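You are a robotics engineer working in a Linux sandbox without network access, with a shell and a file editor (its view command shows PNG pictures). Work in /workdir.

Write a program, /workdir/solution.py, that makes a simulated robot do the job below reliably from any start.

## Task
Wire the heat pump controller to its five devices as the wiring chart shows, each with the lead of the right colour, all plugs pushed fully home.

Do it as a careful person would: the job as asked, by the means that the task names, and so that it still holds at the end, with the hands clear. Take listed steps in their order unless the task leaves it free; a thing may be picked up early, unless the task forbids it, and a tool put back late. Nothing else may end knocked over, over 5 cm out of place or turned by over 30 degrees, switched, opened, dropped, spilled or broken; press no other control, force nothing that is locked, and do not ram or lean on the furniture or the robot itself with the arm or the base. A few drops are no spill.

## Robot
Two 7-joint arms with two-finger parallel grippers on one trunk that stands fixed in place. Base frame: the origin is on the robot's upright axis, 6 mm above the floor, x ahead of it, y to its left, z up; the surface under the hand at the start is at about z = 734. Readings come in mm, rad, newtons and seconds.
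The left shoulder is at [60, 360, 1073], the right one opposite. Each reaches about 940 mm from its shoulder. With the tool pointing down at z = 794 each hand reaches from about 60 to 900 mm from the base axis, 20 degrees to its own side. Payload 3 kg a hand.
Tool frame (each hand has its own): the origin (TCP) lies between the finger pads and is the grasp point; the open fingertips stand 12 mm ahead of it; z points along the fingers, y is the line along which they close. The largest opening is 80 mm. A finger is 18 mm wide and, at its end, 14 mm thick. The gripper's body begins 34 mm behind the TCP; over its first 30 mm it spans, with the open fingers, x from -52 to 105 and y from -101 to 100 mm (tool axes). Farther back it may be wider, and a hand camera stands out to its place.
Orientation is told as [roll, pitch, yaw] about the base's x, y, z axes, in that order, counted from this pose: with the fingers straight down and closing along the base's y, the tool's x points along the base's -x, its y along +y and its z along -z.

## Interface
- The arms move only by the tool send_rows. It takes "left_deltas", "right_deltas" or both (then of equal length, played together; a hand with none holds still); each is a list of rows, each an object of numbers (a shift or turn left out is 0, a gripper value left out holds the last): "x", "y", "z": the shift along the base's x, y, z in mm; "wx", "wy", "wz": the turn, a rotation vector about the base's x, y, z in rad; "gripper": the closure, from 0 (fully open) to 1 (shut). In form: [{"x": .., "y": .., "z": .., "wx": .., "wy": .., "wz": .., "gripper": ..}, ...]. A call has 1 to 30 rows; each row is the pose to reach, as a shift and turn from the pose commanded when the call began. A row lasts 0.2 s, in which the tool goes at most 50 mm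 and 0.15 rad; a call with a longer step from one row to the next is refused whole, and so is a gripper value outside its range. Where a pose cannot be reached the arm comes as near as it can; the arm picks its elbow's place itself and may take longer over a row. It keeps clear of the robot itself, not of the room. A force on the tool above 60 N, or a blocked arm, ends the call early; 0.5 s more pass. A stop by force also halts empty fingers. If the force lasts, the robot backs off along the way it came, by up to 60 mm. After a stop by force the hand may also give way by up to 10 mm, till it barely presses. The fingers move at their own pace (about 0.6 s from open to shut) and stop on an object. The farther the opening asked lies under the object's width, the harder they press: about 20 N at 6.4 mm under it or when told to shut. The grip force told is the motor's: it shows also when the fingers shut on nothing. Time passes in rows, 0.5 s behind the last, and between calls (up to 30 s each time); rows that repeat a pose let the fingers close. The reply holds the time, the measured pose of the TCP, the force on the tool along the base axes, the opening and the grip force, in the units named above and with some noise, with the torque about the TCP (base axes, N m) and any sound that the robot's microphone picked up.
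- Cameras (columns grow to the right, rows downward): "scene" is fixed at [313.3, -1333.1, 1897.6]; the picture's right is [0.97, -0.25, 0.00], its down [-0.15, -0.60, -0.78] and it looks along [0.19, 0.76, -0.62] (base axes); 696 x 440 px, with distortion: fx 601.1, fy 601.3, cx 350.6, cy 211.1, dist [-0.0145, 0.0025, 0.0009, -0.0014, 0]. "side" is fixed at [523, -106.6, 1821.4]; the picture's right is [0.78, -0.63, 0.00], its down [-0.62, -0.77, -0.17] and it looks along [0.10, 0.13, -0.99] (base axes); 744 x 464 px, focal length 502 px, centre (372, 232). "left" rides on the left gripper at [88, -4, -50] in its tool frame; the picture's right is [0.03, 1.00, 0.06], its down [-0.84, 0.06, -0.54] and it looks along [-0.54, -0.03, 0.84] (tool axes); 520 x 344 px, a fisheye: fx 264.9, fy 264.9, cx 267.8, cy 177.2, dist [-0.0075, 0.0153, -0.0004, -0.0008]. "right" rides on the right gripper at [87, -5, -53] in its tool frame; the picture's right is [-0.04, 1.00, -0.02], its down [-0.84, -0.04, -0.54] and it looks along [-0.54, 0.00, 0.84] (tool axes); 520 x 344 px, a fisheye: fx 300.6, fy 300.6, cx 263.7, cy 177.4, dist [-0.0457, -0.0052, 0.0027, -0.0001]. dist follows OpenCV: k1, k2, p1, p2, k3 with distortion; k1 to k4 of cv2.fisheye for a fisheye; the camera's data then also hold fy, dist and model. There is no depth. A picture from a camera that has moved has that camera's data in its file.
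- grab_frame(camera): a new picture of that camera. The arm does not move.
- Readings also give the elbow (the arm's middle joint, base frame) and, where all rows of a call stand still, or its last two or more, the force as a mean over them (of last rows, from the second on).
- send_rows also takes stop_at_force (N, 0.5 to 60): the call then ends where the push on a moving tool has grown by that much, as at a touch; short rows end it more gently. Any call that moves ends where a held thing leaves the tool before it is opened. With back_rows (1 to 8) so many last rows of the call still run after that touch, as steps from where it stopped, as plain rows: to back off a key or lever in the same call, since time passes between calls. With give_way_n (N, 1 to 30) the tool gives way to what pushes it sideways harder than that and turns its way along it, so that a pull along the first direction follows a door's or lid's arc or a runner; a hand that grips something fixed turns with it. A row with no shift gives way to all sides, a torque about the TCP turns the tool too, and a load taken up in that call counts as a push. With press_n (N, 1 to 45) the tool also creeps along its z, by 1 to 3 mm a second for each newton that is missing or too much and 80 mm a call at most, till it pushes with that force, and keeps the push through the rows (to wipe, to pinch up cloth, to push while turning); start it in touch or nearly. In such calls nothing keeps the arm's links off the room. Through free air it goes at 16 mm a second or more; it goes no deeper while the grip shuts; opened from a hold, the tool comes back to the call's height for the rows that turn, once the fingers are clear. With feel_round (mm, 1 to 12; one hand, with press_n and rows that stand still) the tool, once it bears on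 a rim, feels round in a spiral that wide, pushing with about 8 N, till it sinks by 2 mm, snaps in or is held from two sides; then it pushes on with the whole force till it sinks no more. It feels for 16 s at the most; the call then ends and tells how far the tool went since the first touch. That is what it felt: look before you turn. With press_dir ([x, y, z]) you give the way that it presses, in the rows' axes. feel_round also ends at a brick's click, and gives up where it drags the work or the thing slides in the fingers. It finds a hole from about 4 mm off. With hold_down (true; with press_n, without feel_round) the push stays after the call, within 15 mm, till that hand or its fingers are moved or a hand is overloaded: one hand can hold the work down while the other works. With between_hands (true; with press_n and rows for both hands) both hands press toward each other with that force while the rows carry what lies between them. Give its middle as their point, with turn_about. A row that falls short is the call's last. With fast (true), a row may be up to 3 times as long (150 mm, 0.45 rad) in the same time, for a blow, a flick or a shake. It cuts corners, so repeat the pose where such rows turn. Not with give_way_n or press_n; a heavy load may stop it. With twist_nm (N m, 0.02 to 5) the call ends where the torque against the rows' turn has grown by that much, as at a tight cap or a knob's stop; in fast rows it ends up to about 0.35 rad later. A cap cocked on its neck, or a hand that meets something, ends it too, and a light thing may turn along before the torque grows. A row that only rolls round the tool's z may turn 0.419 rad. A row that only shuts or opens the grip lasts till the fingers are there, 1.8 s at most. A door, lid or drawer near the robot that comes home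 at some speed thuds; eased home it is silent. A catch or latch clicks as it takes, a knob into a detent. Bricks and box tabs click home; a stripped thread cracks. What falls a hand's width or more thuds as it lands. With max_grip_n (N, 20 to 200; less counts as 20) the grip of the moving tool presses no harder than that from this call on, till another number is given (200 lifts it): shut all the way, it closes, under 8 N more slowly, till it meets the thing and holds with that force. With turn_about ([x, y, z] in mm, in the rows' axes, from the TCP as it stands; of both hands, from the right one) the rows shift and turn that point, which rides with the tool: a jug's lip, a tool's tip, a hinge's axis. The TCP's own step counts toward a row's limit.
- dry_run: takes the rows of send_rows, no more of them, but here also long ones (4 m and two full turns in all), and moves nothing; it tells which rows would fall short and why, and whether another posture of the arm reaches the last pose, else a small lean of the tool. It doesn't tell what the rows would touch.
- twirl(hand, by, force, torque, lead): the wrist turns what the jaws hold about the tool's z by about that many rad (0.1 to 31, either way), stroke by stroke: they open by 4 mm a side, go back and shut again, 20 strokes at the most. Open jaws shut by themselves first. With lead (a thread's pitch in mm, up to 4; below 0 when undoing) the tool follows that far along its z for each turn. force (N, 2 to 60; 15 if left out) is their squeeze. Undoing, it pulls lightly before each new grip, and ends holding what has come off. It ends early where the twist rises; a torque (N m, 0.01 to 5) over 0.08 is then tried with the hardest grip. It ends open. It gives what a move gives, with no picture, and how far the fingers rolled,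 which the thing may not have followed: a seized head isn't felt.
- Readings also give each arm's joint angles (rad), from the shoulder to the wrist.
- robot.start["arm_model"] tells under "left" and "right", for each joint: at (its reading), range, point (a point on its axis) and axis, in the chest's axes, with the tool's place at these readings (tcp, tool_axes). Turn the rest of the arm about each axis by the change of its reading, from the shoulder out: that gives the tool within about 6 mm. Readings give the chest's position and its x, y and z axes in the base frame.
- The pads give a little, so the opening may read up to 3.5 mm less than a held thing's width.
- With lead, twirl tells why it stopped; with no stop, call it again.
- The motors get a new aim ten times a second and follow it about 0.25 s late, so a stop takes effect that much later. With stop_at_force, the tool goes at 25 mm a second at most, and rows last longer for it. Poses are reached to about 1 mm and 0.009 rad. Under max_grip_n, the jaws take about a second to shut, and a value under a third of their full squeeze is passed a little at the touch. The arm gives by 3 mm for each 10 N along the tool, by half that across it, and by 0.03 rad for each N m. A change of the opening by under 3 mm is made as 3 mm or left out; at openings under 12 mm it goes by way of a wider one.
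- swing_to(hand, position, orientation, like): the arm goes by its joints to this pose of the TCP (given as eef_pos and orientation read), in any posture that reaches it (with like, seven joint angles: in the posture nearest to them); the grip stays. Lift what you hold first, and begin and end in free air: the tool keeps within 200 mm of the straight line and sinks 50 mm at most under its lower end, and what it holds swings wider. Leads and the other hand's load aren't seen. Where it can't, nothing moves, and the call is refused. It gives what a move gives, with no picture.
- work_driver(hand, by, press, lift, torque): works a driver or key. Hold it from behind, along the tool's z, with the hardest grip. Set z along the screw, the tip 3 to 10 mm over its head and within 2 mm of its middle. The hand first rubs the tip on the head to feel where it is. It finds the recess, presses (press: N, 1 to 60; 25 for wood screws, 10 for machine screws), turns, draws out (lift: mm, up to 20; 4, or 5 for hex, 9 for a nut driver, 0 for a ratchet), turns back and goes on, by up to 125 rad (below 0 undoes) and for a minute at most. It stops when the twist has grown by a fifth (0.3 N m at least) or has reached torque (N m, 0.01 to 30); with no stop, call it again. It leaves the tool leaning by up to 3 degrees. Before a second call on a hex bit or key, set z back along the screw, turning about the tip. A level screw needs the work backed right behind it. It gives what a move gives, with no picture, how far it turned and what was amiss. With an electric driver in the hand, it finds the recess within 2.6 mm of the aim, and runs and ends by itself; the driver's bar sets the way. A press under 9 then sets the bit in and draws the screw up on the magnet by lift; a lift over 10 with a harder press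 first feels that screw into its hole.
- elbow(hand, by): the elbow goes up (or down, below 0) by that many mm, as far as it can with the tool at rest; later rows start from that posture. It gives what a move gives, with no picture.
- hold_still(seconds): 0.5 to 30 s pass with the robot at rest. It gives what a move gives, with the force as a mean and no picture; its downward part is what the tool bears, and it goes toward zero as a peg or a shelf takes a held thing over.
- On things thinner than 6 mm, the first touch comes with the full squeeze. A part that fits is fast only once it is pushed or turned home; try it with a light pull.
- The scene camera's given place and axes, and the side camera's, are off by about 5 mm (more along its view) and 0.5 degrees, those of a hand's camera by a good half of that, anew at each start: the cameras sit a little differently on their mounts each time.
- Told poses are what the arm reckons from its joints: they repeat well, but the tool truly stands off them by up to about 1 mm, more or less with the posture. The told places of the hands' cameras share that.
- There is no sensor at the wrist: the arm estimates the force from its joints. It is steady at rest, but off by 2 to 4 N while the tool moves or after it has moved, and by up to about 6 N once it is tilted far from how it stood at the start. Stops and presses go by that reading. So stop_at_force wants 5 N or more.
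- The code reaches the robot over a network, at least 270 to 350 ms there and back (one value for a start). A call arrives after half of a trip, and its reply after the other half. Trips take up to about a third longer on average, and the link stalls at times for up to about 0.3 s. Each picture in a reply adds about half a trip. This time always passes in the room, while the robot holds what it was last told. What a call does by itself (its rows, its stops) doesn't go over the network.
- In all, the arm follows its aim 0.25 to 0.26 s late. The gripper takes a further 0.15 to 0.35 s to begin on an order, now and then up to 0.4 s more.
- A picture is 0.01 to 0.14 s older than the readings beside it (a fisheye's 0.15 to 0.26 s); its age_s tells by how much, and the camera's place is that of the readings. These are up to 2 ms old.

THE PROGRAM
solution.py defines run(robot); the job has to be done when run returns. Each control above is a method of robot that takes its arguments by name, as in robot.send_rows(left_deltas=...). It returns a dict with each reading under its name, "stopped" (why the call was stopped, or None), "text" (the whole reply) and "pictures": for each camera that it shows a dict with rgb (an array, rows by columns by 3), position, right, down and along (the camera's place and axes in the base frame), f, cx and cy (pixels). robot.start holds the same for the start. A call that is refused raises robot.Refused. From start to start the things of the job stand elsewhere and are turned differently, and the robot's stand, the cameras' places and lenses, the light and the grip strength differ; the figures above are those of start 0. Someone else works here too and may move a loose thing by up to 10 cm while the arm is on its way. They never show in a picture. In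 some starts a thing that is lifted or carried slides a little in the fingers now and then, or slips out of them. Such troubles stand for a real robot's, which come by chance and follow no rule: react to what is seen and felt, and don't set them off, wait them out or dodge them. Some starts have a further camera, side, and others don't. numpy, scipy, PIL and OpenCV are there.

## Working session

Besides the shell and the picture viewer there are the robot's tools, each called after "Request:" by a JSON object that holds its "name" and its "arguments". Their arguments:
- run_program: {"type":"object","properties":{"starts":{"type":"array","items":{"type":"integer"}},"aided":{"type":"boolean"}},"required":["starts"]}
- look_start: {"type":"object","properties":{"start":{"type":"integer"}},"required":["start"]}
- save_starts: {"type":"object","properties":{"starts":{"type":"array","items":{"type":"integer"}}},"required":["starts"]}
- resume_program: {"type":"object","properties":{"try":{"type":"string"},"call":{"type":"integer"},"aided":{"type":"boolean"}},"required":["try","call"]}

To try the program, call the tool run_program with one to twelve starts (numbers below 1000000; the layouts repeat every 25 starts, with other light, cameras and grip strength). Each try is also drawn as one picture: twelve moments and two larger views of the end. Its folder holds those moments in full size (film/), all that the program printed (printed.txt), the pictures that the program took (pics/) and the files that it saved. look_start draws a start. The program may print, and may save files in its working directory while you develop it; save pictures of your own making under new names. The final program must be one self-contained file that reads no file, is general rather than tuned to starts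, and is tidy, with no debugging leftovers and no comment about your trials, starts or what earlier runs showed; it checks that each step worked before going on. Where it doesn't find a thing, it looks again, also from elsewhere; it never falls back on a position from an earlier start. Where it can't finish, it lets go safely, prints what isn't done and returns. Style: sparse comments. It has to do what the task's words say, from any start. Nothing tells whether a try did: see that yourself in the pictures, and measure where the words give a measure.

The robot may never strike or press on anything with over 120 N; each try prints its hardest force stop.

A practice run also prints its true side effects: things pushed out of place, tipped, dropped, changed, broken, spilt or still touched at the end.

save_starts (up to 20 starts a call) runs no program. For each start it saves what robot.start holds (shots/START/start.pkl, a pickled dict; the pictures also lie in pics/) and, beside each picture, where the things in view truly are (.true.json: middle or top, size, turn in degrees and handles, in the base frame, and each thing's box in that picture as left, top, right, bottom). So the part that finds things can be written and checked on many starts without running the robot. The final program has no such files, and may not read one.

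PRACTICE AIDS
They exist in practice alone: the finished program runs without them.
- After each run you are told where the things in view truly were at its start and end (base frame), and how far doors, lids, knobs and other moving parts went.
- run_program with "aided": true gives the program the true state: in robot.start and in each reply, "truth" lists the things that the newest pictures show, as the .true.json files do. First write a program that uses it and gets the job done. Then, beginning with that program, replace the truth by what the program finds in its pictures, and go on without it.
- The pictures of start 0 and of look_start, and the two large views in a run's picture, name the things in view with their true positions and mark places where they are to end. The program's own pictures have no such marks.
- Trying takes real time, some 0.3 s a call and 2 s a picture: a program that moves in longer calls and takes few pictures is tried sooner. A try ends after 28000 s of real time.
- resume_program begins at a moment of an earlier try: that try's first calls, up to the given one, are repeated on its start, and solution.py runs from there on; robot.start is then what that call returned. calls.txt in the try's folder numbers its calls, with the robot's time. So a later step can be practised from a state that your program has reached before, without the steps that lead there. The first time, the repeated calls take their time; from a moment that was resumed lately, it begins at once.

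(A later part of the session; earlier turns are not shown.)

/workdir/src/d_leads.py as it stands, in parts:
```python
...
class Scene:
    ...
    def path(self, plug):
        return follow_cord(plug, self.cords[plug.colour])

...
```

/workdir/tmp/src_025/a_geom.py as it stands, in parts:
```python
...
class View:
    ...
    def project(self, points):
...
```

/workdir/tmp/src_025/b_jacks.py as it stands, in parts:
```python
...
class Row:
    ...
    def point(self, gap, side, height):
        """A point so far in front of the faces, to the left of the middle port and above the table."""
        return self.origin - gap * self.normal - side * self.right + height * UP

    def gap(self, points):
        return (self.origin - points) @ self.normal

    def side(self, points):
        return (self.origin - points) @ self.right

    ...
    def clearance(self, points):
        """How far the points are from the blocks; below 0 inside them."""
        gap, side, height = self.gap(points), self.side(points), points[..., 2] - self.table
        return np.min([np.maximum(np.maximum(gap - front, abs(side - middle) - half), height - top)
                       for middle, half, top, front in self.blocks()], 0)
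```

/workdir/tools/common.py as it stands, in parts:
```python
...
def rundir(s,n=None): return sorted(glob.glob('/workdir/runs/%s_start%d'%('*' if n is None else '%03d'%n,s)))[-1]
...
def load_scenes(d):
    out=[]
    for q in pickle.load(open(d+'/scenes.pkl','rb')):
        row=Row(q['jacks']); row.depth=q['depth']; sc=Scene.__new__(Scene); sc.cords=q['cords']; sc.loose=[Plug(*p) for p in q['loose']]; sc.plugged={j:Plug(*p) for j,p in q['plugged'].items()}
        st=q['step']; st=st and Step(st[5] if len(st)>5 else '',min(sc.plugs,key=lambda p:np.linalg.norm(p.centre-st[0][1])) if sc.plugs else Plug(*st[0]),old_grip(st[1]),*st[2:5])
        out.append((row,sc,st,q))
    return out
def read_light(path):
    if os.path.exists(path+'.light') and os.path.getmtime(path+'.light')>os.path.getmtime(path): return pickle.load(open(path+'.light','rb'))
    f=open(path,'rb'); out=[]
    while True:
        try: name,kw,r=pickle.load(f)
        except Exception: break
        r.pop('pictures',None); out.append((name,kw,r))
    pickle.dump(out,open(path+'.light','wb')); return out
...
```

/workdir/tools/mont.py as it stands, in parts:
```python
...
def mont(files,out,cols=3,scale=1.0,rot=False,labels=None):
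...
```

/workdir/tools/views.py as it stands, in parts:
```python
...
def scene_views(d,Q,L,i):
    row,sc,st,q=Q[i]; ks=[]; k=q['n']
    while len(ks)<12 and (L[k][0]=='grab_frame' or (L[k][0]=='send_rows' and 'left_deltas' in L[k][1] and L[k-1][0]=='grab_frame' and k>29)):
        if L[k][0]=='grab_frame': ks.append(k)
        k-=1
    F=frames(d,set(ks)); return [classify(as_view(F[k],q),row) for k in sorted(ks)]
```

```bash
cd /workdir && cat tools/brief.sh; tools/brief.sh 25 135 | cut -c1-220; cat runs/025_start135/printed.txt | tail -5
```

```text
#!/bin/bash
# tools/brief.sh RUN [START...]: one line a step
cd /workdir; n=$(printf %03d $1); shift
for d in $(if [ $# = 0 ]; then ls -d runs/${n}_*; else for s in "$@"; do ls -d runs/${n}_start$s; done; fi); do echo "== $d"
python3 - $d <<'P'
import sys,re
cur=None;out=[]
for l in open(sys.argv[1]+'/out.txt'):
    l=l.rstrip()
    m=re.match(r'\[(\d+) \S+ STEP (\d+) t=\d+ in (\d+) loose (\d+)(?: (\w)\w+ at gap (\S+) side (\S+) h (\S+) hd (\S+) rise \S+ (\w)\w+ (\w+) (\S+) cost (\S+) open (\S+))?',l)
    if m:
        g=m.groups(); out.append('%s @%s %s+%s'%(g[1],g[0],g[2],g[3])+(' %s(%s,%s,%s,%s) %s %s %s c%s o%s'%(*g[4:9],g[9].upper(),g[10][:4],*g[11:]) if g[4] else ''))
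    elif not out: 
        if 'chart' not in l and 'jackfit' not in l and 'options' not in l: print(l)
    elif ' at ' in l and 'force' in l and 'stopped' not in l: m=re.search(r'at (\S+) force (\S+)',l); out[-1]+=' %s:%.0f%s'%(m[1],float(m[2]),'*' if l.endswith("'snap']") else '')
    elif 'gripped' in l: out[-1]+=' w'+l.split()[-1]
    elif re.search('FAILED|regrip|missed|touched early|thud|pop|out of reach|left the|Error|Not done|stopped',l): out[-1]+=' <'+re.search('FAILED|regrip|missed|touched early|thud|pop|out of reach|left the|.*Error.*|Not done.*|stopped',l)[0]+'>'
out=[re.sub(r'( -?[0-9.]+:-?[0-9]+[*]?)+( -?[0-9.]+:-?[0-9]+[*]?)',lambda m:' n%d'%m[0].count(':')+m[2],o) for o in out]
print('\n'.join(out))
P
done
== runs/025_start135
0 @38 0+10 w(205,-135,9,53) R plug 7 c1.8/1.8 o24 w14.0 n4 0.4:18
1 @65 1+9 g(205,209,7,-81) L plug 3 c0.4/0.4 o24 w13.6 n6 1.7:34
2 @94 2+8 y(204,35,8,-101) L lay_ L38 c0.4/3.4 o25 w3.1
3 @117 2+8 y(194,-21,8,-101) L plug 5 c1.0/1.0 o28 w13.6 n6 1.5:30
4 @165 3+6 g(49,197,8,16) L lay_ L62 c-0.2/2.2 o25 w2.8
5 @194 3+6 r(61,99,8,-69) L plug 1 c2.2/2.2 o51 w15.0 n9 2.9:26
6 @238 4+5 r(54,141,8,-41) L plug 2 c1.3/1.3 o33 w13.6 n6 1.0:31
7 @276 5+4 b(148,-66,8,65) L plug 0 c0.5/0.5 o24 w13.6 n5 0.4:23
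8 @314 6+3 y(21,-49,45,0) R haul L248 c0.3/8.9 o20 w2.8
9 @335 6+4 w(23,-187,9,-38) R lay_ L44 c2.6/4.7 o33e23 w3.1
10 @364 6+4 g(43,48,15,33) R lay_ L32 c3.4/5.9 o33e38 w0.0 <FAILED>
11 @384 6+4 g(32,73,11,15) L lay_ L50 c1.7/5.4 o25e38 w0.0 <FAILED>
12 @402 6+4 g(25,64,10,35) R lay_ L38 c4.8/8.1 o30e38 w0.0 <FAILED>
13 @420 6+4 g(29,87,11,29) L lay_ L86 c3.4/6.3 o25 w3.8 <stopped> <pop>
14 @441 5+5 w(21,-190,45,0) R haul L356 c0.0/7.0 o25 w3.5 <stopped> <FAILED>
15 @462 5+5 y(63,6,9,20) R lay_ L32 c0.3/2.5 o13 w2.8
16 @482 5+5 y(137,-205,7,-72) R plug 9 c0.5/0.5 o28 w13.6 n5 1.5:24
17 @510 6+4 b(185,-34,11,-100) L lay_ L98 c0.0/2.6 o25 w2.8
18 @530 6+4 b(141,9,10,-83) L plug 4 c0.5/0.5 o24 w14.3 n5 0.6:22
19 @558 7+3 w(20,-190,45,0) R haul L260 c0.3/8.5 o33 w2.8
20 @580 7+3 g(74,47,10,-2) L lay_ L86 c3.0/6.0 o25 w3.1
21 @604 7+3 g(113,-24,9,6) R plug 8 c6.1/6.1 o24e42 w13.6 <FAILED>
22 @631 7+3 g(245,-251,13,45) R lay_ L0 c2.5/6.2 o41 w15.7
23 @661 7+3 g(119,-242,8,111) R plug 3 c2.0/2.2 o28e27 w14.7 n6 1.8:31
24 @691 8+2 g(51,-209,9,-24) R lay_ L44 c0.3/2.4 o20 w2.8 <thud>
25 @712 8+2 g(187,-285,8,159) R plug 8 c0.5/0.6 o24 w13.6 n6 1.3:33
26 @743 9+1 <FAILED>
27 @752 9+1 w(21,-190,45,0) R draw 7 c1.4/1.4 o24 w13.6 <pop> <stopped> <stopped> n5 0.4:25
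28 @784 9+1 <FAILED>
29 @793 9+1 w(20,-190,45,0) R draw 7 c4.8/4.8 o24e40 w13.6 <pop> n5 0.4:25
30 @825 9+1 g(22,-275,45,0) R push 8 c0.0/0.0 o20 w5.9 n12 -2.7:47 <stopped> <stopped>
31 @854 9+1 <FAILED>
32 @863 9+1 w(20,-190,45,0) R draw 7 c0.4/0.4 o24 w13.6 <pop> n5 1.1:25
33 @896 9+1 <FAILED>
34 @905 9+1 w(20,-190,45,0) R draw 7 c0.4/0.4 o24 w13.6 <pop> n5 0.6:26
35 @937 9+1 <FAILED>
36 @946 9+1 w(20,-190,45,0) R draw 7 c0.4/0.4 o24 w13.6 <pop> n5 1.3:22
37 @978 9+1 <FAILED>
38 @987 9+1 w(131,-173,8,84) R plug 6 c9.4/9.4 o33e27 <stopped> <touched early> <FAILED>
39 @1005 9+1 w(99,-170,8,75) R lay_ L62 c2.7/5.1 o33e38 w2.8
40 @1034 9+1 <FAILED> <thud>
41 @1043 9+1 w(20,-190,45,0) R draw 7 c0.4/0.4 o24 w13.6 <pop> n5 0.8:27
42 @1075 9+1 <FAILED>
43 @1084 9+1 w(20,-190,45,0) R draw 7 c0.4/0.4 o24 w13.6 <pop> n5 1.2:26
44 @1116 9+1 <FAILED>
45 @1125 9+1 w(20,-190,45,0) R draw 7 c0.4/0.4 o24 w13.6 <pop> <stopped> <FAILED>
46 @1157 8+2 w(121,-190,28,-22) R plug 7 c1.9/1.9 o28 w13.6 n13 -6.0:45 <stopped> <FAILED>
47 @1205 8+2 w(125,-188,29,-21) R lay_ L74 c-0.0/2.9 o25 w2.8
48 @1228 8+2 w(138,-79,9,-6) R plug 7 c0.3/0.3 o24 w13.6 n5 1.9:21
49 @1256 9+1 <FAILED>
50 @1265 9+1 w(20,-190,45,0) R draw 7 c0.4/0.4 o24 w13.6 <pop> n5 0.4:26
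51 @1297 9+1 <FAILED>
52 @1306 9+1 w(20,-190,45,0) R draw 7 c0.4/0.4 o24 w13.6 <pop> n5 0.6:29
53 @1339 9+1 <FAILED>
54 @1348 9+1 w(20,-190,45,0) R draw 7 c0.4/0.4 o24 w13.6 <pop> n5 1.1:25
55 @1380 9+1 <FAILED>
56 @1389 9+1 w(20,-190,45,0) R draw 7 c0.4/0.4 o24 w13.6 <pop> n5 1.1:26
57 @1421 9+1 <FAILED>
58 @1430 9+1 w(20,-190,45,0) R draw 7 c0.4/0.4 o24 w13.6 <pop> n5 0.8:26
59 @1463 9+1 <FAILED>
```

```bash
cd /workdir && cat tools/seq.py tools/replan.py tools/views.py; python3 tools/seq.py 135 24 30
```

```text
exec(open('/workdir/tools/common.py').read())
d=rundir(int(sys.argv[1])); Q=load_scenes(d)
a,b=(int(sys.argv[2]),int(sys.argv[3])+1) if len(sys.argv)>3 else (0,len(Q))
Q=Q[a:b]; cols=3 if len(Q)>4 else 2
mont([draw_step(r,sc,[st],1.5/cols) for r,sc,st,q in Q],sys.argv[4] if len(sys.argv)>4 else '/workdir/tmp/a.png',cols,1,labels=['%d call %d'%(a+i,q[3]['n']) for i,q in enumerate(Q)])
# replan.py RUN S:k,k ... : present planner on logged scenes
exec(open('/workdir/tools/common.py').read())
ims=[];labs=[]
for a in sys.argv[2:]:
    s,ks=a.split(':'); Q=load_scenes(rundir(int(s),int(sys.argv[1])))
    for k in map(int,ks.split(',')):
        r,sc,st,q=Q[k]; t=time.time(); print(s,k,end=' '); new=Planner(r,q['wiring'],sc,[]).next_step([],None)
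        if new: print('   ->',new.plug.colour,new.action,new.jack,new.grip.length,'entry %d'%np.linalg.norm(new.grip.entry),'%.1fs'%(time.time()-t))
        ims.append(draw_step(r,sc,[new],0.5)); labs.append('%s/%d'%(s,k))
mont(ims,'/workdir/tmp/a.png',3,1,labels=labs)
exec(open('/workdir/tools/pregrasp.py').read().split("if __name__")[0])
def scene_views(d,Q,L,i):
    row,sc,st,q=Q[i]; ks=[]; k=q['n']
    while len(ks)<12 and (L[k][0]=='grab_frame' or (L[k][0]=='send_rows' and 'left_deltas' in L[k][1] and L[k-1][0]=='grab_frame' and k>29)):
        if L[k][0]=='grab_frame': ks.append(k)
        k-=1
    F=frames(d,set(ks)); return [classify(as_view(F[k],q),row) for k in sorted(ks)]
```

View /workdir/tmp/a.png

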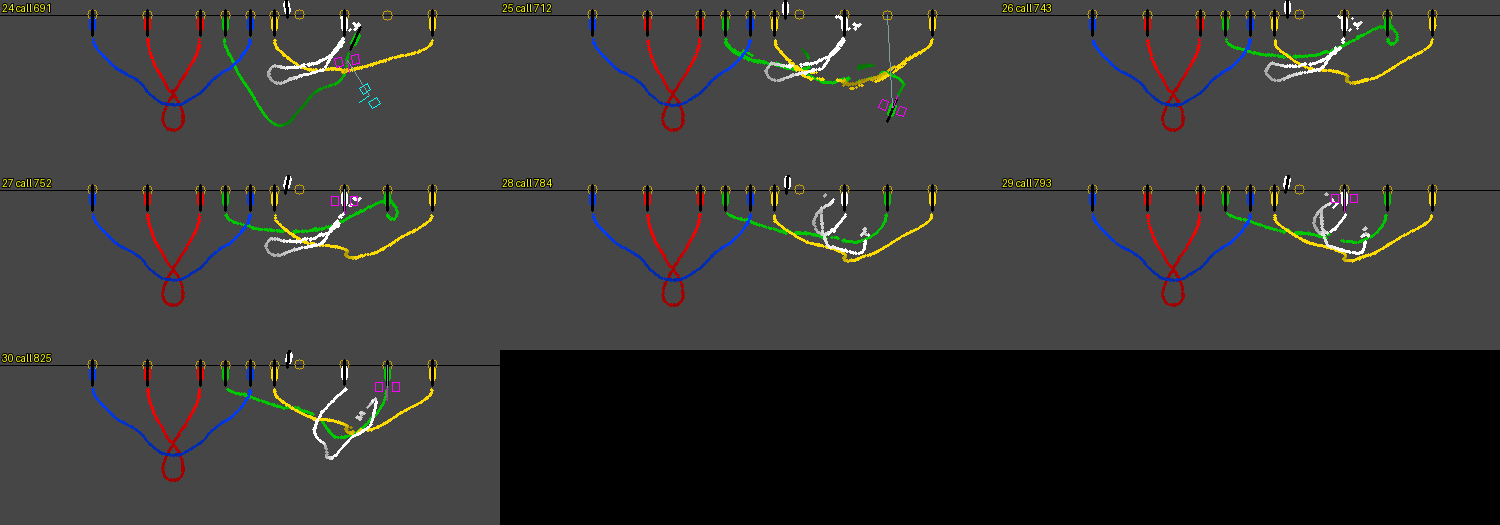

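```bash
cd /workdir && cat src/d_leads.py
```

```text
# ---------------------------------------------------------------- leads

COLOURS = ("red", "green", "blue", "yellow", "white")
TINTS = {"red": (1, -1, 0), "green": (-1, 1, 0), "blue": (-1, 0, 1), "yellow": (0.5, 0.5, -1), "white": (0.3, 0.3, 0.4)}
DARK, BARE, ANY_LEAD, SHOWN = range(5, 9)


def ramp(value, low, high):
    return np.clip((value - low) / (high - low), 0, 1)


def beside_hand(view):
    """The pixels that the gripper does not hide."""
    mask = np.zeros((view.height, view.width), np.uint8)
    mask[1:-1, 1:-1] = 1
    half = view.opening / 2
    for sign in (1, -1):
        for ys, zs in (((half - 1, half + 16), (-8, 13)), ((half - 1, half + 30), (-34, -4))):
            corners = np.array(list(itertools.product((-11, 11), sign * np.array(ys), zs))) @ view.tool.T + view.tcp
            cv2.fillConvexPoly(mask, cv2.convexHull(np.int32(view.project(corners))), 0)
    rim = view.project(np.array([[22, y, -32] for y in range(-100, 101, 20)]) @ view.tool.T + view.tcp)
    cv2.fillPoly(mask, [np.int32(np.r_[rim, rim[[-1, 0]] + [0, view.height]])], 0)
    return mask * (cv2.erode(cv2.blur(view.rgb.max(-1), (9, 9)), np.ones((15, 15))) > 5)


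def classify(view, row):
    """Gives the view layers, 0 to 1, for each colour of lead, for black and for bare table."""
    shown = beside_hand(view)
    spots = grid(row.origin, row.right, -row.normal, np.arange(-500, 500, 8), np.arange(20, 250, 8))
    on_table = view.sample(spots)[view.sample(spots, shown) > 0]
    table = np.median(on_table if len(on_table) > 40 else view.rgb[shown > 0], 0)
    smooth = cv2.GaussianBlur(np.float32(view.rgb), (0, 0), 0.6)
    r, g, b = np.log((smooth + 8) / np.float32(table + 8)).transpose(2, 0, 1)
    warm, cold = r - g, b - g
    leads = [ramp(warm + 0.35 * cold, 0.42, 0.85),
             ramp(np.minimum(-warm, -cold), 0.07, 0.35),
             ramp(cold - 0.3 * warm, 0.14, 0.42),
             ramp(-cold, 0.35, 0.8) * ramp(warm, 0, 0.15) * ramp(-cold - warm, -0.1, 0.1) * ramp(r, -0.2, 0.1),
             ramp(r, 0.25, 0.55) * ramp(b, -0.12, 0.08) * ramp(warm, 0.04, 0.12) * ramp(warm, 0.65, 0.5)]
    bare = ramp(np.hypot(warm, cold), 0.2, 0.08) * ramp(g, 0.55, 0.3)
    dark = ramp(np.maximum(np.maximum(r - 0.3, g), b), -0.3, -0.75) * (1 - np.max(leads, 0)) * (1 - 0.6 * bare)
    view.layers = np.float32(np.stack(leads + [dark, bare, np.max(leads, 0), shown]) * shown)
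    return view


def trace_colour(views, row, colour):
    """Points along the middle of everything thin that has this colour, and how thick it is there."""
    layer = COLOURS.index(colour)
    heights = np.arange(-29.0, 135.0, 1.5)
    votes = []
    for view in views:
        hit = cv2.dilate(0.7 * view.layers[layer] + 0.3 * view.layers[ANY_LEAD], np.ones((3, 3)))
        votes.append((cv2.GaussianBlur(hit, (0, 0), 1.6) - 0.3) * view.layers[SHOWN])
    cloud = [np.zeros((0, 5))]
    for source, view in enumerate(views):
        depth = cv2.distanceTransform(np.uint8(view.layers[layer] > 0.4), cv2.DIST_L2, 5)
        smooth = cv2.GaussianBlur(depth, (0, 0), 1.0)
        crests = sum((smooth > np.roll(smooth, (j, i), (0, 1))) & (smooth >= np.roll(smooth, (-j, -i), (0, 1)))
                     for j, i in ((0, 1), (1, 0), (1, 1), (1, -1)))
        pixels = np.argwhere((crests >= 2) & (depth > 0))[:, ::-1]
        pixels = pixels[view.rays(pixels)[:, 2] < -0.45]
        if not len(pixels):
            continue
        rays = view.rays(pixels)
        ranges = (row.table + heights - view.pos[2]) / rays[:, 2:]
        points = view.pos + ranges[..., None] * rays[:, None]
        support = sum(other.sample(points, vote) for other, vote in zip(views, votes) if other is not view)
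        support *= (heights > 0) | (row.gap(points) > row.depth)
        best = np.arange(len(rays)), np.argmax(support - 0.002 * abs(heights), axis=1)
        radii = (depth[pixels[:, 1], pixels[:, 0]] - 0.5) * ranges[best] / view.focal[0]
        kept = (support[best] > 0.5) & (radii < 16) & (row.clearance(points[best]) > 2) & (row.gap(points[best]) > -60)
        cloud.append(np.c_[points[best], radii, np.full(len(rays), source)][kept])
    cloud = np.concatenate(cloud)
    cloud = cloud[cKDTree(cloud[:, :3]).query_ball_point(cloud[:, :3], 4.0, return_length=True) >= 5]
    cloud = cloud[credible(cloud[:, :3], cloud[:, 4].astype(int), row)]
    return cloud[:, :3], cloud[:, 3]


def credible(points, sources, row):
    """Which points belong to a long strand that rests on the table, hangs from a jack or shows in three views."""
    pairs = cKDTree(points).query_pairs(12.0, output_type="ndarray")
    count, strands = connected_components(coo_matrix((np.ones(len(pairs)), pairs.T), (len(points),) * 2), False)
    borne = (abs(points[:, 2] - row.table - 7) < 9) | (cKDTree(row.jacks - 50 * row.normal).query(points)[0] < 12)
    real = np.zeros(len(points), bool)
    for strand in strands == np.arange(count)[:, None]:
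        witnesses = (np.bincount(sources[strand & (row.gap(points) > 15)]) >= 20).sum()
        real[strand] = (borne[strand].any() or witnesses >= 3) and np.linalg.norm(np.ptp(points[strand], axis=0)) > 40
    return borne | (cKDTree(points[real]).query(points)[0] < 30)


def thinned(points, spacing):
    """One mean point for each occupied cell."""
    cell = np.unique(np.floor(points / spacing), axis=0, return_inverse=True)[1].ravel()
    return np.stack([np.bincount(cell, column) for column in points.T], 1) / np.bincount(cell)[:, None]


class Plug:
    """A plug: the middle of its coloured body, and the way that its pin points."""

    def __init__(self, colour, centre, axis, score=1.0):
        self.colour, self.centre, self.axis, self.score = colour, centre, axis, score
        self.rise = float(np.arcsin(axis[2])) if abs(axis[2]) > 0.1 else 0.0

    def spine(self, start=-18.0, end=27.0):
        return self.centre + np.linspace(start, end, 10)[:, None] * self.axis

    def distance(self, points):
        offset = points - self.centre
        return np.linalg.norm(offset - np.clip(offset @ self.axis, -18, 27)[..., None] * self.axis, axis=-1)


def plug_marks():
    """Spots on and round a plug (along, across, toward the eye) and what colour, black and table count there."""
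    marks = [(s, u, np.sqrt(49 - u * u), 1.0, -0.3, -0.3) for s in (-8, 0, 8.5) for u in (-5.5, 0, 5.5)]
    marks += [(s, 0, r, -1.0, 2.0, -0.5) for s, r in ((-13, 4), (-15, 3.6), (-17, 3.3))]
    marks += [(s, 0, 2, 0.7, 0, -0.3) for s in (-23, -27)]
    marks += [(s, u, np.sqrt(59 - u * u), -0.6, 0, -0.6) for s in (13.5, 18) for u in (-5.5, 0, 5.5)]
    marks += [(s, 0, 1.7, 0, 0, -0.6) for s in (23, 27)]
    marks += [(s, sign * u, 0, -0.35, -0.15, 0.15) for sign in (1, -1)
              for s, u in ((-25, 6), (-17, 7), (-6, 9.5), (6, 9.5), (16, 10.5), (26, 6))]
    return np.array(marks)


PLUG_MARKS = plug_marks()


def plug_scores(views, row, colour, centres, axes):
    """How well the pictures show a plug in each of these places; about 1 at best."""
    spots, weights = PLUG_MARKS[:, :3, None] * row.scale, PLUG_MARKS[:, 3:].copy()
    if colour == "white":
        weights[PLUG_MARKS[:, 0] > 11, 0] *= 0.2
    total, count = 0.0, 0.1 * len(views)
    for view in views:
        sight = view.pos - centres
        across = np.cross(axes, unit(sight))
        clarity = (across ** 2).sum(-1) * np.minimum(300 / np.linalg.norm(sight, axis=-1), 1.5) ** 2
        across = unit(across)
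        points = centres[:, None] + sum(spots[:, k] * way[:, None]
                                        for k, way in enumerate((axes, across, np.cross(across, axes))))
        seen = view.sample(points, np.dstack(view.layers[[COLOURS.index(colour), DARK, BARE, SHOWN]]))
        total = total + clarity * (seen[..., :3] * weights).sum((1, 2))
        count = count + clarity * seen[..., 3].mean(1)
    return total / count / 14


def search(rate, guess, spreads):
    """The parameters round a guess that are rated best, and their rating."""
    random = np.random.default_rng(0)
    mean, scatter = np.asarray(guess, float), np.diag(spreads) ** 2
    for _ in range(9):
        trials = random.multivariate_normal(mean, scatter, 160, method="cholesky")
        ratings = rate(trials)
        best = trials[np.argsort(-ratings)[:20]]
        scatter = 0.2 * scatter + 0.8 * (best - mean).T @ (best - mean) / len(best)
        mean = best.mean(0)
    return mean, float(ratings.max())


def refine_plug(views, row, plug):
    def rate(q):
        q[:, 2] = np.maximum(q[:, 2], row.table + 5.5 + 12 * abs(np.sin(q[:, 4])))
        return plug_scores(views, row, plug.colour, q[:, :3], direction(q[:, 3], q[:, 4]).T) - 0.1 * abs(q[:, 4])

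    q, rating = search(rate, np.r_[plug.centre, heading(plug.axis), np.arcsin(plug.axis[2])], [3, 3, 3, 0.2, 0.15])
    return Plug(plug.colour, q[:3], direction(*q[3:]), rating + 0.1 * abs(q[4]))


def held_plug(view, row, guess):
    """The plug between the pads, from the outline of its coloured body."""
    tint = np.log(np.float32(view.rgb) + 10) @ np.float32(TINTS[guess.colour])
    rims = [(-9.6, 7.0, angle, 1) for angle in np.linspace(-np.pi - 0.2, 0.2, 16) if abs(np.cos(angle)) > 0.4]
    rims += [(10.25, 7.0, angle, 1) for angle in np.linspace(0, np.pi, 14)]
    rims += [(-10.25, 4.5, angle, -1) for angle in np.linspace(-0.2, np.pi + 0.2, 12)]
    along, radius, angle, outward = np.array(rims).T[..., None]

    def places(q):
        return guess.centre + q[..., :3] @ [row.normal, row.right, UP], direction(row.yaw + 0 * q[..., 3], q[..., 3]).T

    def rate(q):
        centres, axes = (part[:, None] for part in places(q))
        radial = np.cos(angle) * row.right + np.sin(angle) * np.cross(row.right, axes)
        edges = 0.0
        for width in (0.5, 1.2):
            on, off = (view.sample(centres + row.scale * (along * axes + (radius + step) * radial), tint)
                       for step in (-width * outward, width * outward))
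            edges = edges + np.tanh((on - off) / 0.5).mean(1) / 2
        return edges - 0.01 * ((q / [5, 1, 3, 0.12]) ** 2).sum(1)

    q, rating = search(rate, search(rate, np.zeros(4), [5, 0.7, 2.5, 0.08])[0], [2, 0.3, 0.7, 0.05])
    q[3] -= 0.035 * (guess.colour == "white")  # a white body merges with the bright sleeve
    return Plug(guess.colour, *places(q), rating)


def guess_plugs(views, row, colour, thick_points):
    """Rough fits round the places where a lead looks thick, the best first."""
    if not len(thick_points):
        return []
    seeds = thinned(thick_points, 4.0)[:300]
    seeds = np.concatenate([seeds + shift for shift in ([0, 0, 0], [5, 0, 0], [-5, 0, 0], [0, 5, 0], [0, -5, 0])])
    ways = np.array([direction(yaw, rise) for rise, count in ((0, 24), (0.5, 12), (-0.5, 12), (-1.0, 8))
                     for yaw in np.arange(count) * 2 * np.pi / count])
    guesses = []
    for part in np.array_split(thinned(seeds, 3.5), 4):
        if len(part):
            scores = plug_scores(views, row, colour, np.repeat(part, len(ways), 0), np.tile(ways, (len(part), 1)))
            guesses += [Plug(colour, seed, ways[line.argmax()], line.max())
                        for seed, line in zip(part, scores.reshape(len(part), -1))]
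    return sorted(guesses, key=lambda plug: -plug.score)


def find_plugs(views, row, guesses, known, earlier):
    """The plugs of one lead besides the known ones; one that lies where it lay before may be partly hidden."""
    def apart(plug, others, room):
        return all(np.linalg.norm(plug.centre - other.centre) > room for other in others)

    def belief(plug):
        return plug.score + 0.16 * (not apart(plug, earlier, 4))

    tried, fitted, plugs = list(known), [], list(known)
    for guess in guesses:
        if guess.score > 0.15 and len(fitted) < 6 and apart(guess, tried + fitted, 8):
            tried.append(guess)
            fitted.append(refine_plug(views, row, guess))
    fitted += [refine_plug(views, row, plug) for plug in earlier if apart(plug, fitted, 4)]
    for plug in sorted(fitted, key=belief, reverse=True):
        if belief(plug) > 0.42 and apart(plug, plugs, 11.5):
            plugs.append(plug)
    return plugs[len(known):2]


def follow_cord(plug, cord):
    """Points 6 mm apart along the cord, from the plug on."""
    path, way, blind = [plug.centre - 20 * plug.axis], -plug.axis, 0
    while len(path) < 66 and blind < 5:
        offset = cord - path[-1]
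        ahead, aside = offset @ way, np.linalg.norm(np.cross(offset, way), axis=1)
        near = (ahead > 4) & (ahead < 15) & (aside < 2.5 + 0.55 * ahead)
        blind = 0 if near.any() else blind + 1
        if near.any():
            way = unit(np.exp(-(aside[near] / ahead[near] / 0.5) ** 2) @ offset[near])
        path.append(path[-1] + 6 * way)
    return np.array(path[:len(path) - blind])


def table_depth(views, row):
    """How far the table reaches in front of the faces."""
    gaps = np.arange(400.0, 150.0, -2)
    spots = grid(row.origin, -row.normal, row.right, gaps, np.arange(-400, 400, 8))
    bare, shown = (sum(view.sample(spots, view.layers[layer]) for view in views).sum(0) for layer in (BARE, SHOWN))
    return float(gaps[np.argmax(bare > 0.7 * shown + 10)])


def runs_over_edge(view, row, colour, side):
    """Whether a cord leaves the table's front edge, near a place along the row, and does not come back."""
    rim = grid(row.point(row.depth, side, 2), row.right, row.normal, np.arange(-240, 240), [-7, 3, 7, 11])
    hits = view.sample(rim, view.layers[COLOURS.index(colour)]) > 0.25
    beyond, *before = (ndimage.label(ndimage.binary_closing(line, iterations=2))[1] for line in hits)
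    note('  edge', int(beyond > 0 and np.median(before) == 1), beyond, before)
    return beyond > 0 and np.median(before) == 1


def plug_at_jack(views, row, colour, jack):
    """The plug that stands straight in this jack, if there is one."""
    centres = row.jacks[jack] - np.arange(15.0, 32.0, 0.2)[:, None] * row.normal
    scores = plug_scores(views, row, colour, centres, np.tile(row.normal, (len(centres), 1)))
    plug = Plug(colour, centres[ndimage.gaussian_filter1d(scores, 4).argmax()], row.normal, float(scores.max()))
    note('jackfit', colour, jack, round(plug.score, 2), round(float(row.gap(plug.centre)), 1))
    if plug.score > 0.22 and row.gap(plug.centre) > 25:
        free = refine_plug(views, row, plug)
        aside = np.linalg.norm(np.cross(free.centre - plug.centre, row.normal))
        note('  askew?', colour, jack, round(plug.score, 2), round(free.score, 2), aside, np.degrees(np.arccos(free.axis @ row.normal)))
        if free.score > max(plug.score + 0.1, 0.45) and aside > 2.5:
            return None
    return plug if plug.score > 0.22 else None


class Scene:
    """The leads as a set of pictures shows them."""

    def __init__(self, views, row, wiring, earlier):
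        self.plugged, self.loose, self.cords = {}, [], {}
        for colour, jacks in wiring.items():
            fits = {jack: plug_at_jack(views, row, colour, jack) for jack in jacks}
            plugged = {jack: plug for jack, plug in fits.items() if plug}
            points, radii = trace_colour(views, row, colour)
            self.plugged.update(plugged)
            if len(plugged) < 2:
                self.loose += find_plugs(views, row, guess_plugs(views, row, colour, points[radii > 4.2]),
                                         list(plugged.values()), [plug for plug in earlier if plug.colour == colour])
            self.cords[colour] = thinned(points, 3.0)
        for plug in self.plugs:
            for colour, spine in ((plug.colour, plug.spine()), ("white", plug.spine(12))):
                self.cords[colour] = self.cords[colour][cKDTree(spine).query(self.cords[colour])[0] > 10.5]

    @property
    def plugs(self):
        return self.loose + list(self.plugged.values())

    @functools.lru_cache(16)
    def path(self, plug):
        return follow_cord(plug, self.cords[plug.colour])

    @functools.lru_cache(16)
    def overpasses(self, plug):
        """For each other lead, at what distances behind this plug it lies across the plug's half of the lead."""
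        line = np.r_[plug.centre - np.arange(-28, 20, 6)[:, None] * plug.axis, self.path(plug)[:36]]
        lengths, places = 6.0 * np.arange(len(line)) - 28, {}
        for colour, cord in self.cords.items():
            apart = np.linalg.norm(line[:, None, :2] - cord[:, :2], axis=-1)
            higher = ((cord[:, 2] - line[:, 2:]) * (apart < 10)).sum(1) > 0
            over = higher & (apart.min(1, initial=99) < 4.5) & (colour != plug.colour)
            places[colour] = lengths[over & ~np.r_[over[1:], False] & ~np.r_[over[2:], False, False]]
        return places
```

```bash
cd /workdir && cat src/b_jacks.py | sed -n '120,184p'; cat tools/common.py tools/pregrasp.py; cat > tmp/p1.py <<'E'
exec(open('/workdir/tools/common.py').read())
Q=load_scenes(rundir(135,25))
for i,(r,sc,st,q) in enumerate(Q):
    print(i,[(p.colour[0],int(r.gap(p.centre)),int(r.side(p.centre)),int(p.centre[2]-r.table),round(p.rise,2),round(p.score,2),int(r.clearance(p.centre[None])[0])) for p in sc.loose if p.colour=='white'])
E
python3 tmp/p1.py
```

```text
    """Adjusts the jacks and the mounts of both hand cameras until all pictures agree."""
    yaw = row_yaw(jacks)
    sights = []
    for view in views:
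        pixels = {j: fit_ring(view, jack, yaw, 8) for j, jack in enumerate(jacks)}
        seen = [j for j in pixels if pixels[j] is not None]
        if seen:
            sights.append((view, seen, np.array([pixels[j] for j in seen])))

    def misfit(q):
        mounts, points = dict(zip(HANDS, q[:12].reshape(2, 6))), q[12:].reshape(-1, 3)
        parts = [(view.remounted(mounts[view.hand]).project(points[seen]) - pixels).ravel() / 0.4
                 for view, seen, pixels in sights]
        return np.concatenate(parts + [q[:12] / np.tile([3, 3, 3, 6, 6, 6], 2), (points - jacks).ravel() / 30])

    q = least_squares(misfit, np.r_[np.zeros(12), jacks.ravel()], loss="soft_l1").x
    counts = np.bincount([j for _, seen, _ in sights for j in seen], minlength=len(jacks))
    return dict(zip(HANDS, q[:12].reshape(2, 6))), q[12:].reshape(-1, 3)[counts >= 3]


class Row:
    """The line of jacks: the controller's ports and the devices beside it."""

    def __init__(self, jacks):
        self.jacks = jacks
        self.yaw = row_yaw(jacks)
        self.normal, self.right = face_axes(self.yaw)
        spans = np.linalg.norm(jacks[4:] - jacks[:-4], axis=1)
        first = int(spans.argmin())
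        self.ports = list(range(first, first + 5))
        self.devices = [j for j in range(len(jacks)) if j not in self.ports]
        self.scale = float(np.clip(spans[first] / 4 / PORT_PITCH, 0.9, 1.1))
        self.table = float(jacks[:, 2].mean() - JACK_HEIGHT * self.scale)
        self.depth = None

    @property
    def origin(self):
        return np.r_[self.jacks[self.ports[2], :2], self.table]

    def point(self, gap, side, height):
        """A point so far in front of the faces, to the left of the middle port and above the table."""
        return self.origin - gap * self.normal - side * self.right + height * UP

    def gap(self, points):
        return (self.origin - points) @ self.normal

    def side(self, points):
        return (self.origin - points) @ self.right

    def blocks(self):
        """The controller, the devices and what may stand beside them, as (side, half width, height, gap)."""
        blocks = [(0.0, 132, 92, 1), (700, 300, 250, -15), (-700, 300, 250, -15)]
        for middle in self.side(self.jacks[self.devices]):
            blocks += [(middle, 32, 78, 1), (middle, 38, 140, -28)]
        return np.array(blocks) * [1, self.scale, self.scale, 1]

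    def corners(self):
        return np.array([self.point(front, middle + sign * half, top - below)
                         for middle, half, top, front in self.blocks() for sign in (1, -1) for below in (0, 25)])

    def clearance(self, points):
        """How far the points are from the blocks; below 0 inside them."""
        gap, side, height = self.gap(points), self.side(points), points[..., 2] - self.table
        return np.min([np.maximum(np.maximum(gap - front, abs(side - middle) - half), height - top)
                       for middle, half, top, front in self.blocks()], 0)
import pickle,sys,glob,json,time,os
sys.path.insert(0,'/workdir/tools'); from mont import mont
for _f in sorted(glob.glob('/workdir/src/*.py')): exec(compile(open(_f).read(),_f,'exec'))
np.set_printoptions(precision=2,suppress=True,linewidth=170)
def load_views(path):
    out=[]
    for r in pickle.load(open(path,'rb')):
        c=list(r['pictures'])[0]; v=View(r['pictures'][c]); v.hand=c; v.truth=r.get('truth'); s=r['state']; v.state=s
        if c in HANDS: v.tcp=np.array(s[c+'_eef_pos']); v.tool=tool_axes(*s[c+'_orientation'])
        out.append(v)
    return out
def note(*a): print(*a)
def read_log(path):
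    f=open(path,'rb'); out=[]
    while True:
        try: name,kw,r=pickle.load(f)
        except Exception: return out
        if name!='start':
            for p in r['pictures'].values(): p['rgb']=cv2.imdecode(p['rgb'],1)
        out.append((name,kw,r))
class Replay:
    class Refused(Exception): pass
    class End(BaseException): pass
    def __init__(s,d,stop=None):
        s.log=read_log(d+'/log.pkl'); s.start=s.log[0][2]; s.n=0; s.stop=stop
    def __getattr__(s,name):
        def call(**kw):
            if s.n+1>=len(s.log) or s.n==s.stop: raise Replay.End()
            s.n+=1
            if s.log[s.n][0]!=name: print('diverged at',s.n); raise Replay.End()
            return s.log[s.n][2]
        return call
def rundir(s,n=None): return sorted(glob.glob('/workdir/runs/%s_start%d'%('*' if n is None else '%03d'%n,s)))[-1]
PAL=np.array([(255,0,0),(0,200,0),(0,60,255),(255,220,0),(255,255,255),(255,0,255),(50,50,50)],float)
def layer_img(v):
    im=np.clip(v.layers[:7].transpose(1,2,0)@PAL,0,255); im[v.layers[SHOWN]==0]=(90,60,30); return np.uint8(im)

VERBOSE=False
def true_plugs(tr):
    out=[]
    for t in tr:
        if t['name'].endswith(' plug'):
            d=direction(np.radians(t['yaw']+90)); out.append(Plug(t['name'].split()[0],np.array(t['centre'])-4.5*d,d,t['tilt']))
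    return out
def draw_map(row,clouds,plugs=(),k=1.0,extra=()):
    W,H=int(1000*k),int(520*k); im=np.full((H,W,3),70,np.uint8)
    P=lambda p:(int((500-row.side(p))*k),int((30+row.gap(p))*k)); Z=lambda p:(int((500-row.side(p))*k),int((510-(p[2]-row.table))*k))
    cv2.line(im,(0,int(30*k)),(W,int(30*k)),(0,0,0)); cv2.line(im,(0,int(510*k)),(W,int(510*k)),(0,0,0))
    for j in row.jacks: cv2.circle(im,P(j),5,(200,160,0),1)
    for c,pts in clouds.items():
        col=PAL[COLOURS.index(c)]
        for p in pts:
            cv2.circle(im,P(p),1,tuple(col*(0.6+0.4*min(1,(p[2]-row.table)/30))),-1); cv2.circle(im,Z(p),1,tuple(col),-1)
    for p in plugs:
        col=tuple(PAL[COLOURS.index(p.colour)])
        cv2.line(im,P(p.centre-6*p.axis),P(p.centre+12*p.axis),col,int(11*k)); cv2.line(im,P(p.centre-20*p.axis),P(p.centre+29*p.axis),(0,0,0),2)
    for p in extra: cv2.circle(im,P(p),1,(255,0,255),-1)
    return im
def draw_step(row,scene,steps,k=0.52):
    im=draw_map(row,scene.cords,scene.plugs,k)[:int(350*k)].copy()
    P=lambda p:(int((500-row.side(p))*k),int((30+row.gap(p))*k))
    for st in steps:
        if st is None: continue
        for q,col in ((st.grip.pose,(255,0,255)),(st.target,(0,255,255))):
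            if q is None: continue
            R=tool_axes(*q[3:]); w=st.grip.opening/2
            for sg in (1,-1): cv2.polylines(im,[np.int32([P(q[:3]+R@[x,sg*y,8]) for x,y in ((-9,w),(9,w),(9,w+14),(-9,w+14))])],True,col)
            cv2.line(im,P(q[:3]),P(q[:3]+R@[25,0,0]),col)
        cv2.line(im,P(st.grip.point),P(row.jacks[st.jack] if st.jack is not None else st.target[:3]),(120,160,160))
    return im
def load_scenes(d):
    out=[]
    for q in pickle.load(open(d+'/scenes.pkl','rb')):
        row=Row(q['jacks']); row.depth=q['depth']; sc=Scene.__new__(Scene); sc.cords=q['cords']; sc.loose=[Plug(*p) for p in q['loose']]; sc.plugged={j:Plug(*p) for j,p in q['plugged'].items()}
        st=q['step']; st=st and Step(st[5] if len(st)>5 else '',min(sc.plugs,key=lambda p:np.linalg.norm(p.centre-st[0][1])) if sc.plugs else Plug(*st[0]),old_grip(st[1]),*st[2:5])
        out.append((row,sc,st,q))
    return out
def read_light(path):
    if os.path.exists(path+'.light') and os.path.getmtime(path+'.light')>os.path.getmtime(path): return pickle.load(open(path+'.light','rb'))
    f=open(path,'rb'); out=[]
    while True:
        try: name,kw,r=pickle.load(f)
        except Exception: break
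        r.pop('pictures',None); out.append((name,kw,r))
    pickle.dump(out,open(path+'.light','wb')); return out
def old_grip(g):
    if len(g)==6: g=(*g[:3],np.zeros(3),*g[3:])
    if len(g)==7: g=(*g[:5],abs(g[5]),-1 if g[5]<0 else 1,g[6])
    return Grip(*g)
# pregrasp.py S:k,k ... : the pre-grasp picture with the planned point, path and fingers
exec(open('/workdir/tools/common.py').read())
def frames(d,wanted):
    f=open(d+'/log.pkl','rb'); out={}; k=0
    while k<=max(wanted):
        try: name,kw,r=pickle.load(f)
        except Exception: break
        if k in wanted and name=='grab_frame':
            p=r['pictures'][kw['camera']]; p['rgb']=cv2.imdecode(p['rgb'],1); out[k]=(kw['camera'],p,last)
        if name!='grab_frame': last=r
        k+=1
    return out
def as_view(fr,q):
    h,p,r=fr; v=View(p); v.hand=h; v.tool=tool_axes(*r[h+'_orientation']); v.tcp=np.array(r[h+'_eef_pos']); v.opening=r[h+'_grip_width']; return v.remounted(q['mounts'][h])
if __name__=='__main__' and sys.argv[0].endswith('pregrasp.py'):
  ims=[];labs=[]
  for a in sys.argv[1:]:
    s,ks=a.split(':'); d=rundir(int(s)); Q=load_scenes(d); ks=list(map(int,ks.split(',')))
    F=frames(d,{Q[k][3]['n']+j for k in ks for j in range(1,6)})
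    for k in ks:
        row,sc,st,q=Q[k]; v=as_view(F[min(j for j in F if j>q['n'])],q)
        c=v.project(st.grip.point); Z=2.4; M=np.float32([[Z,0,190-Z*c[0]],[0,Z,190-Z*c[1]]]); im=cv2.warpAffine(v.rgb,M,(380,380))
        P=lambda p:tuple(np.int32(v.project(p)@M[:,:2].T+M[:,2]))
        for p in sc.path(st.plug): cv2.circle(im,P(p),1,(255,0,255),-1)
        cv2.circle(im,P(st.grip.point),4,(0,255,255),1); R=tool_axes(*st.grip.pose[3:]); w=st.grip.opening/2
        for e,col in ((0*st.grip.entry,(0,255,255)),(st.grip.entry,(255,160,0))):
            for sg in (1,-1): cv2.polylines(im,[np.int32([P(st.grip.pose[:3]+e+R@[x,sg*y,12]) for x,y in ((-9,w),(9,w),(9,w+14),(-9,w+14))])],True,col)
        ims.append(im); labs.append('%s/%d h%.0f'%(s,k,st.grip.point[2]-row.table))
  mont(ims,'/workdir/tmp/a.png',4,1,labels=labs)
0 [('w', 149, -197, 8, 0.0, np.float64(0.94), 148), ('w', 204, -134, 8, 0.0, np.float64(0.94), 203)]
1 [('w', 98, -115, 9, 0.0, np.float64(0.84), 97)]
2 [('w', 98, -115, 8, 0.0, np.float64(0.87), 97)]
3 [('w', 98, -115, 9, 0.0, np.float64(0.86), 97)]
4 [('w', 98, -115, 8, 0.0, np.float64(0.91), 97)]
5 [('w', 98, -115, 8, 0.0, np.float64(0.9), 97)]
6 [('w', 98, -115, 9, 0.0, np.float64(0.89), 97)]
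7 [('w', 98, -115, 8, 0.0, np.float64(0.89), 97)]
8 [('w', 77, -30, 10, 0.0, np.float64(0.68), 76)]
9 [('w', 23, -186, 8, 0.0, np.float64(0.73), 22)]
10 [('w', -11, -76, 92, 0.56, np.float64(0.73), -2)]
11 [('w', -10, -77, 92, 0.56, np.float64(0.79), -2)]
12 [('w', -11, -76, 91, 0.54, np.float64(0.78), -2)]
13 [('w', -11, -75, 90, 0.5, np.float64(0.79), -4)]
14 [('w', -11, -77, 90, 0.5, np.float64(0.79), -4)]
15 [('w', -10, -74, 92, 0.57, np.float64(0.79), -2)]
16 [('w', -11, -76, 91, 0.5, np.float64(0.77), -3)]
17 [('w', -11, -76, 91, 0.5, np.float64(0.8), -3)]
18 [('w', -11, -74, 90, 0.43, np.float64(0.77), -3)]
19 [('w', -10, -75, 92, 0.59, np.float64(0.78), -1)]
20 [('w', -12, -75, 90, 0.5, np.float64(0.82), -4)]
21 [('w', -11, -77, 90, 0.45, np.float64(0.75), -3)]
22 [('w', -11, -77, 91, 0.53, np.float64(0.79), -2)]
23 [('w', -11, -75, 92, 0.55, np.float64(0.81), -2)]
24 [('w', -12, -73, 90, 0.48, np.float64(0.8), -4)]
25 [('w', -9, -70, 93, 0.5, np.float64(0.6), -1)]
26 [('w', -12, -75, 90, 0.47, np.float64(0.81), -4)]
27 [('w', -12, -74, 90, 0.37, np.float64(0.75), -4)]
28 [('w', -11, -74, 89, 0.42, np.float64(0.77), -5)]
29 [('w', -12, -74, 89, 0.4, np.float64(0.75), -5)]
30 [('w', -11, -76, 91, 0.52, np.float64(0.78), -3)]
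31 [('w', -10, -75, 92, 0.58, np.float64(0.79), -2)]
32 [('w', -11, -74, 90, 0.41, np.float64(0.75), -4)]
33 [('w', -11, -77, 91, 0.53, np.float64(0.79), -3)]
34 [('w', -11, -77, 90, 0.43, np.float64(0.76), -4)]
35 [('w', -10, -75, 92, 0.56, np.float64(0.79), -2)]
36 [('w', -11, -76, 90, 0.5, np.float64(0.75), -3)]
37 [('w', -10, -75, 92, 0.62, np.float64(0.78), -1)]
38 [('w', 130, -172, 8, 0.0, np.float64(0.78), 129)]
39 [('w', 98, -169, 8, 0.0, np.float64(0.71), 97)]
40 [('w', -10, -83, 95, 0.88, np.float64(0.75), 0)]
41 [('w', -11, -76, 91, 0.53, np.float64(0.74), -3)]
42 [('w', -10, -75, 92, 0.64, np.float64(0.79), -1)]
43 [('w', -12, -74, 90, 0.38, np.float64(0.74), -4)]
44 [('w', -11, -76, 90, 0.44, np.float64(0.76), -4)]
45 [('w', -11, -76, 90, 0.45, np.float64(0.74), -4)]
46 [('w', -10, -75, 92, 0.59, np.float64(0.77), -1), ('w', 121, -189, 28, 0.0, np.float64(0.9), 120)]
47 [('w', -12, -75, 90, 0.5, np.float64(0.77), -4), ('w', 125, -187, 28, 0.0, np.float64(0.9), 124)]
48 [('w', -11, -77, 91, 0.54, np.float64(0.74), -3), ('w', 137, -78, 8, 0.0, np.float64(0.86), 136)]
49 [('w', -11, -77, 92, 0.55, np.float64(0.78), -2)]
50 [('w', -12, -76, 89, 0.44, np.float64(0.76), -4)]
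51 [('w', -10, -75, 92, 0.57, np.float64(0.75), -2)]
52 [('w', -12, -75, 90, 0.41, np.float64(0.74), -4)]
53 [('w', -11, -74, 90, 0.49, np.float64(0.77), -3)]
54 [('w', -12, -74, 89, 0.41, np.float64(0.74), -4)]
55 [('w', -12, -75, 90, 0.45, np.float64(0.79), -3)]
56 [('w', -12, -74, 90, 0.42, np.float64(0.73), -4)]
57 [('w', -11, -76, 91, 0.51, np.float64(0.73), -3)]
58 [('w', -12, -77, 90, 0.53, np.float64(0.74), -3)]
59 [('w', -11, -74, 90, 0.49, np.float64(0.77), -3)]
```

```bash
cd /workdir && cat > tmp/p2.py <<'E'
exec(open('/workdir/tools/views.py').read())
d=rundir(135,25); Q=load_scenes(d); L=read_light(d+'/log.pkl')
ims=[]
for i in (10,26,59):
    row,sc,st,q=Q[i]; V=scene_views(d,Q,L,i)
    p=[p for p in sc.loose if p.colour=='white'][0]
    V=sorted(V,key=lambda v:np.linalg.norm(v.pos-row.point(60,-150,0)))[:3]
    for v in V:
        im=v.rgb.copy(); cv2.circle(im,tuple(np.int32(v.project(p.centre))),14,(255,0,255),1); ims.append(im)
mont(ims,'/workdir/tmp/a.png',3,1)
E
python3 tmp/p2.py
cat > tmp/p3.py <<'E'
exec(open('/workdir/tools/common.py').read())
n=0
for d in sorted(glob.glob('/workdir/runs/0*')):
    if int(d.split('/')[-1][:3])<14 or not os.path.exists(d+'/scenes.pkl') or d.endswith('025_start135'): continue
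    for i,(r,sc,st,q) in enumerate(load_scenes(d)):
        for p in sc.loose:
            n+=1
            c=r.clearance(p.centre[None])[0]; h=p.centre[2]-r.table
            if c<6 or h>50: print(d[-12:],i,p.colour,'gap %d side %d h %d rise %.2f score %.2f clear %.0f path %d'%(r.gap(p.centre),r.side(p.centre),h,p.rise,p.score,c,len(sc.path(p))))
print(n)
E
python3 tmp/p3.py
```

```text
/015_start47 3 blue gap 6 side -188 h 6 rise 0.00 score 0.75 clear 6 path 66
025_start125 6 blue gap -9 side -152 h 10 rise -0.10 score 0.56 clear 5 path 66
025_start125 7 blue gap -7 side -168 h 31 rise -0.31 score 0.53 clear -9 path 1
025_start125 8 white gap -10 side -71 h 90 rise 0.63 score 0.79 clear -1 path 1
025_start125 9 white gap -13 side -73 h 85 rise 0.53 score 0.79 clear -6 path 1
025_start125 10 white gap -12 side -64 h 87 rise 0.44 score 0.77 clear -4 path 1
025_start125 11 white gap -12 side -62 h 87 rise 0.49 score 0.77 clear -4 path 1
025_start125 12 white gap -10 side -64 h 88 rise 0.47 score 0.77 clear -4 path 1
025_start125 13 white gap -12 side -62 h 87 rise 0.46 score 0.78 clear -5 path 1
025_start125 14 white gap -11 side -64 h 87 rise 0.46 score 0.76 clear -4 path 1
025_start129 11 white gap 6 side -121 h 11 rise -0.38 score 0.64 clear 5 path 25
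025_start129 12 white gap 6 side -101 h 11 rise -0.24 score 0.60 clear 5 path 1
025_start129 15 white gap 6 side -90 h 12 rise -0.30 score 0.58 clear 6 path 1
025_start129 16 white gap 6 side -90 h 11 rise -0.31 score 0.59 clear 6 path 1
5883
```

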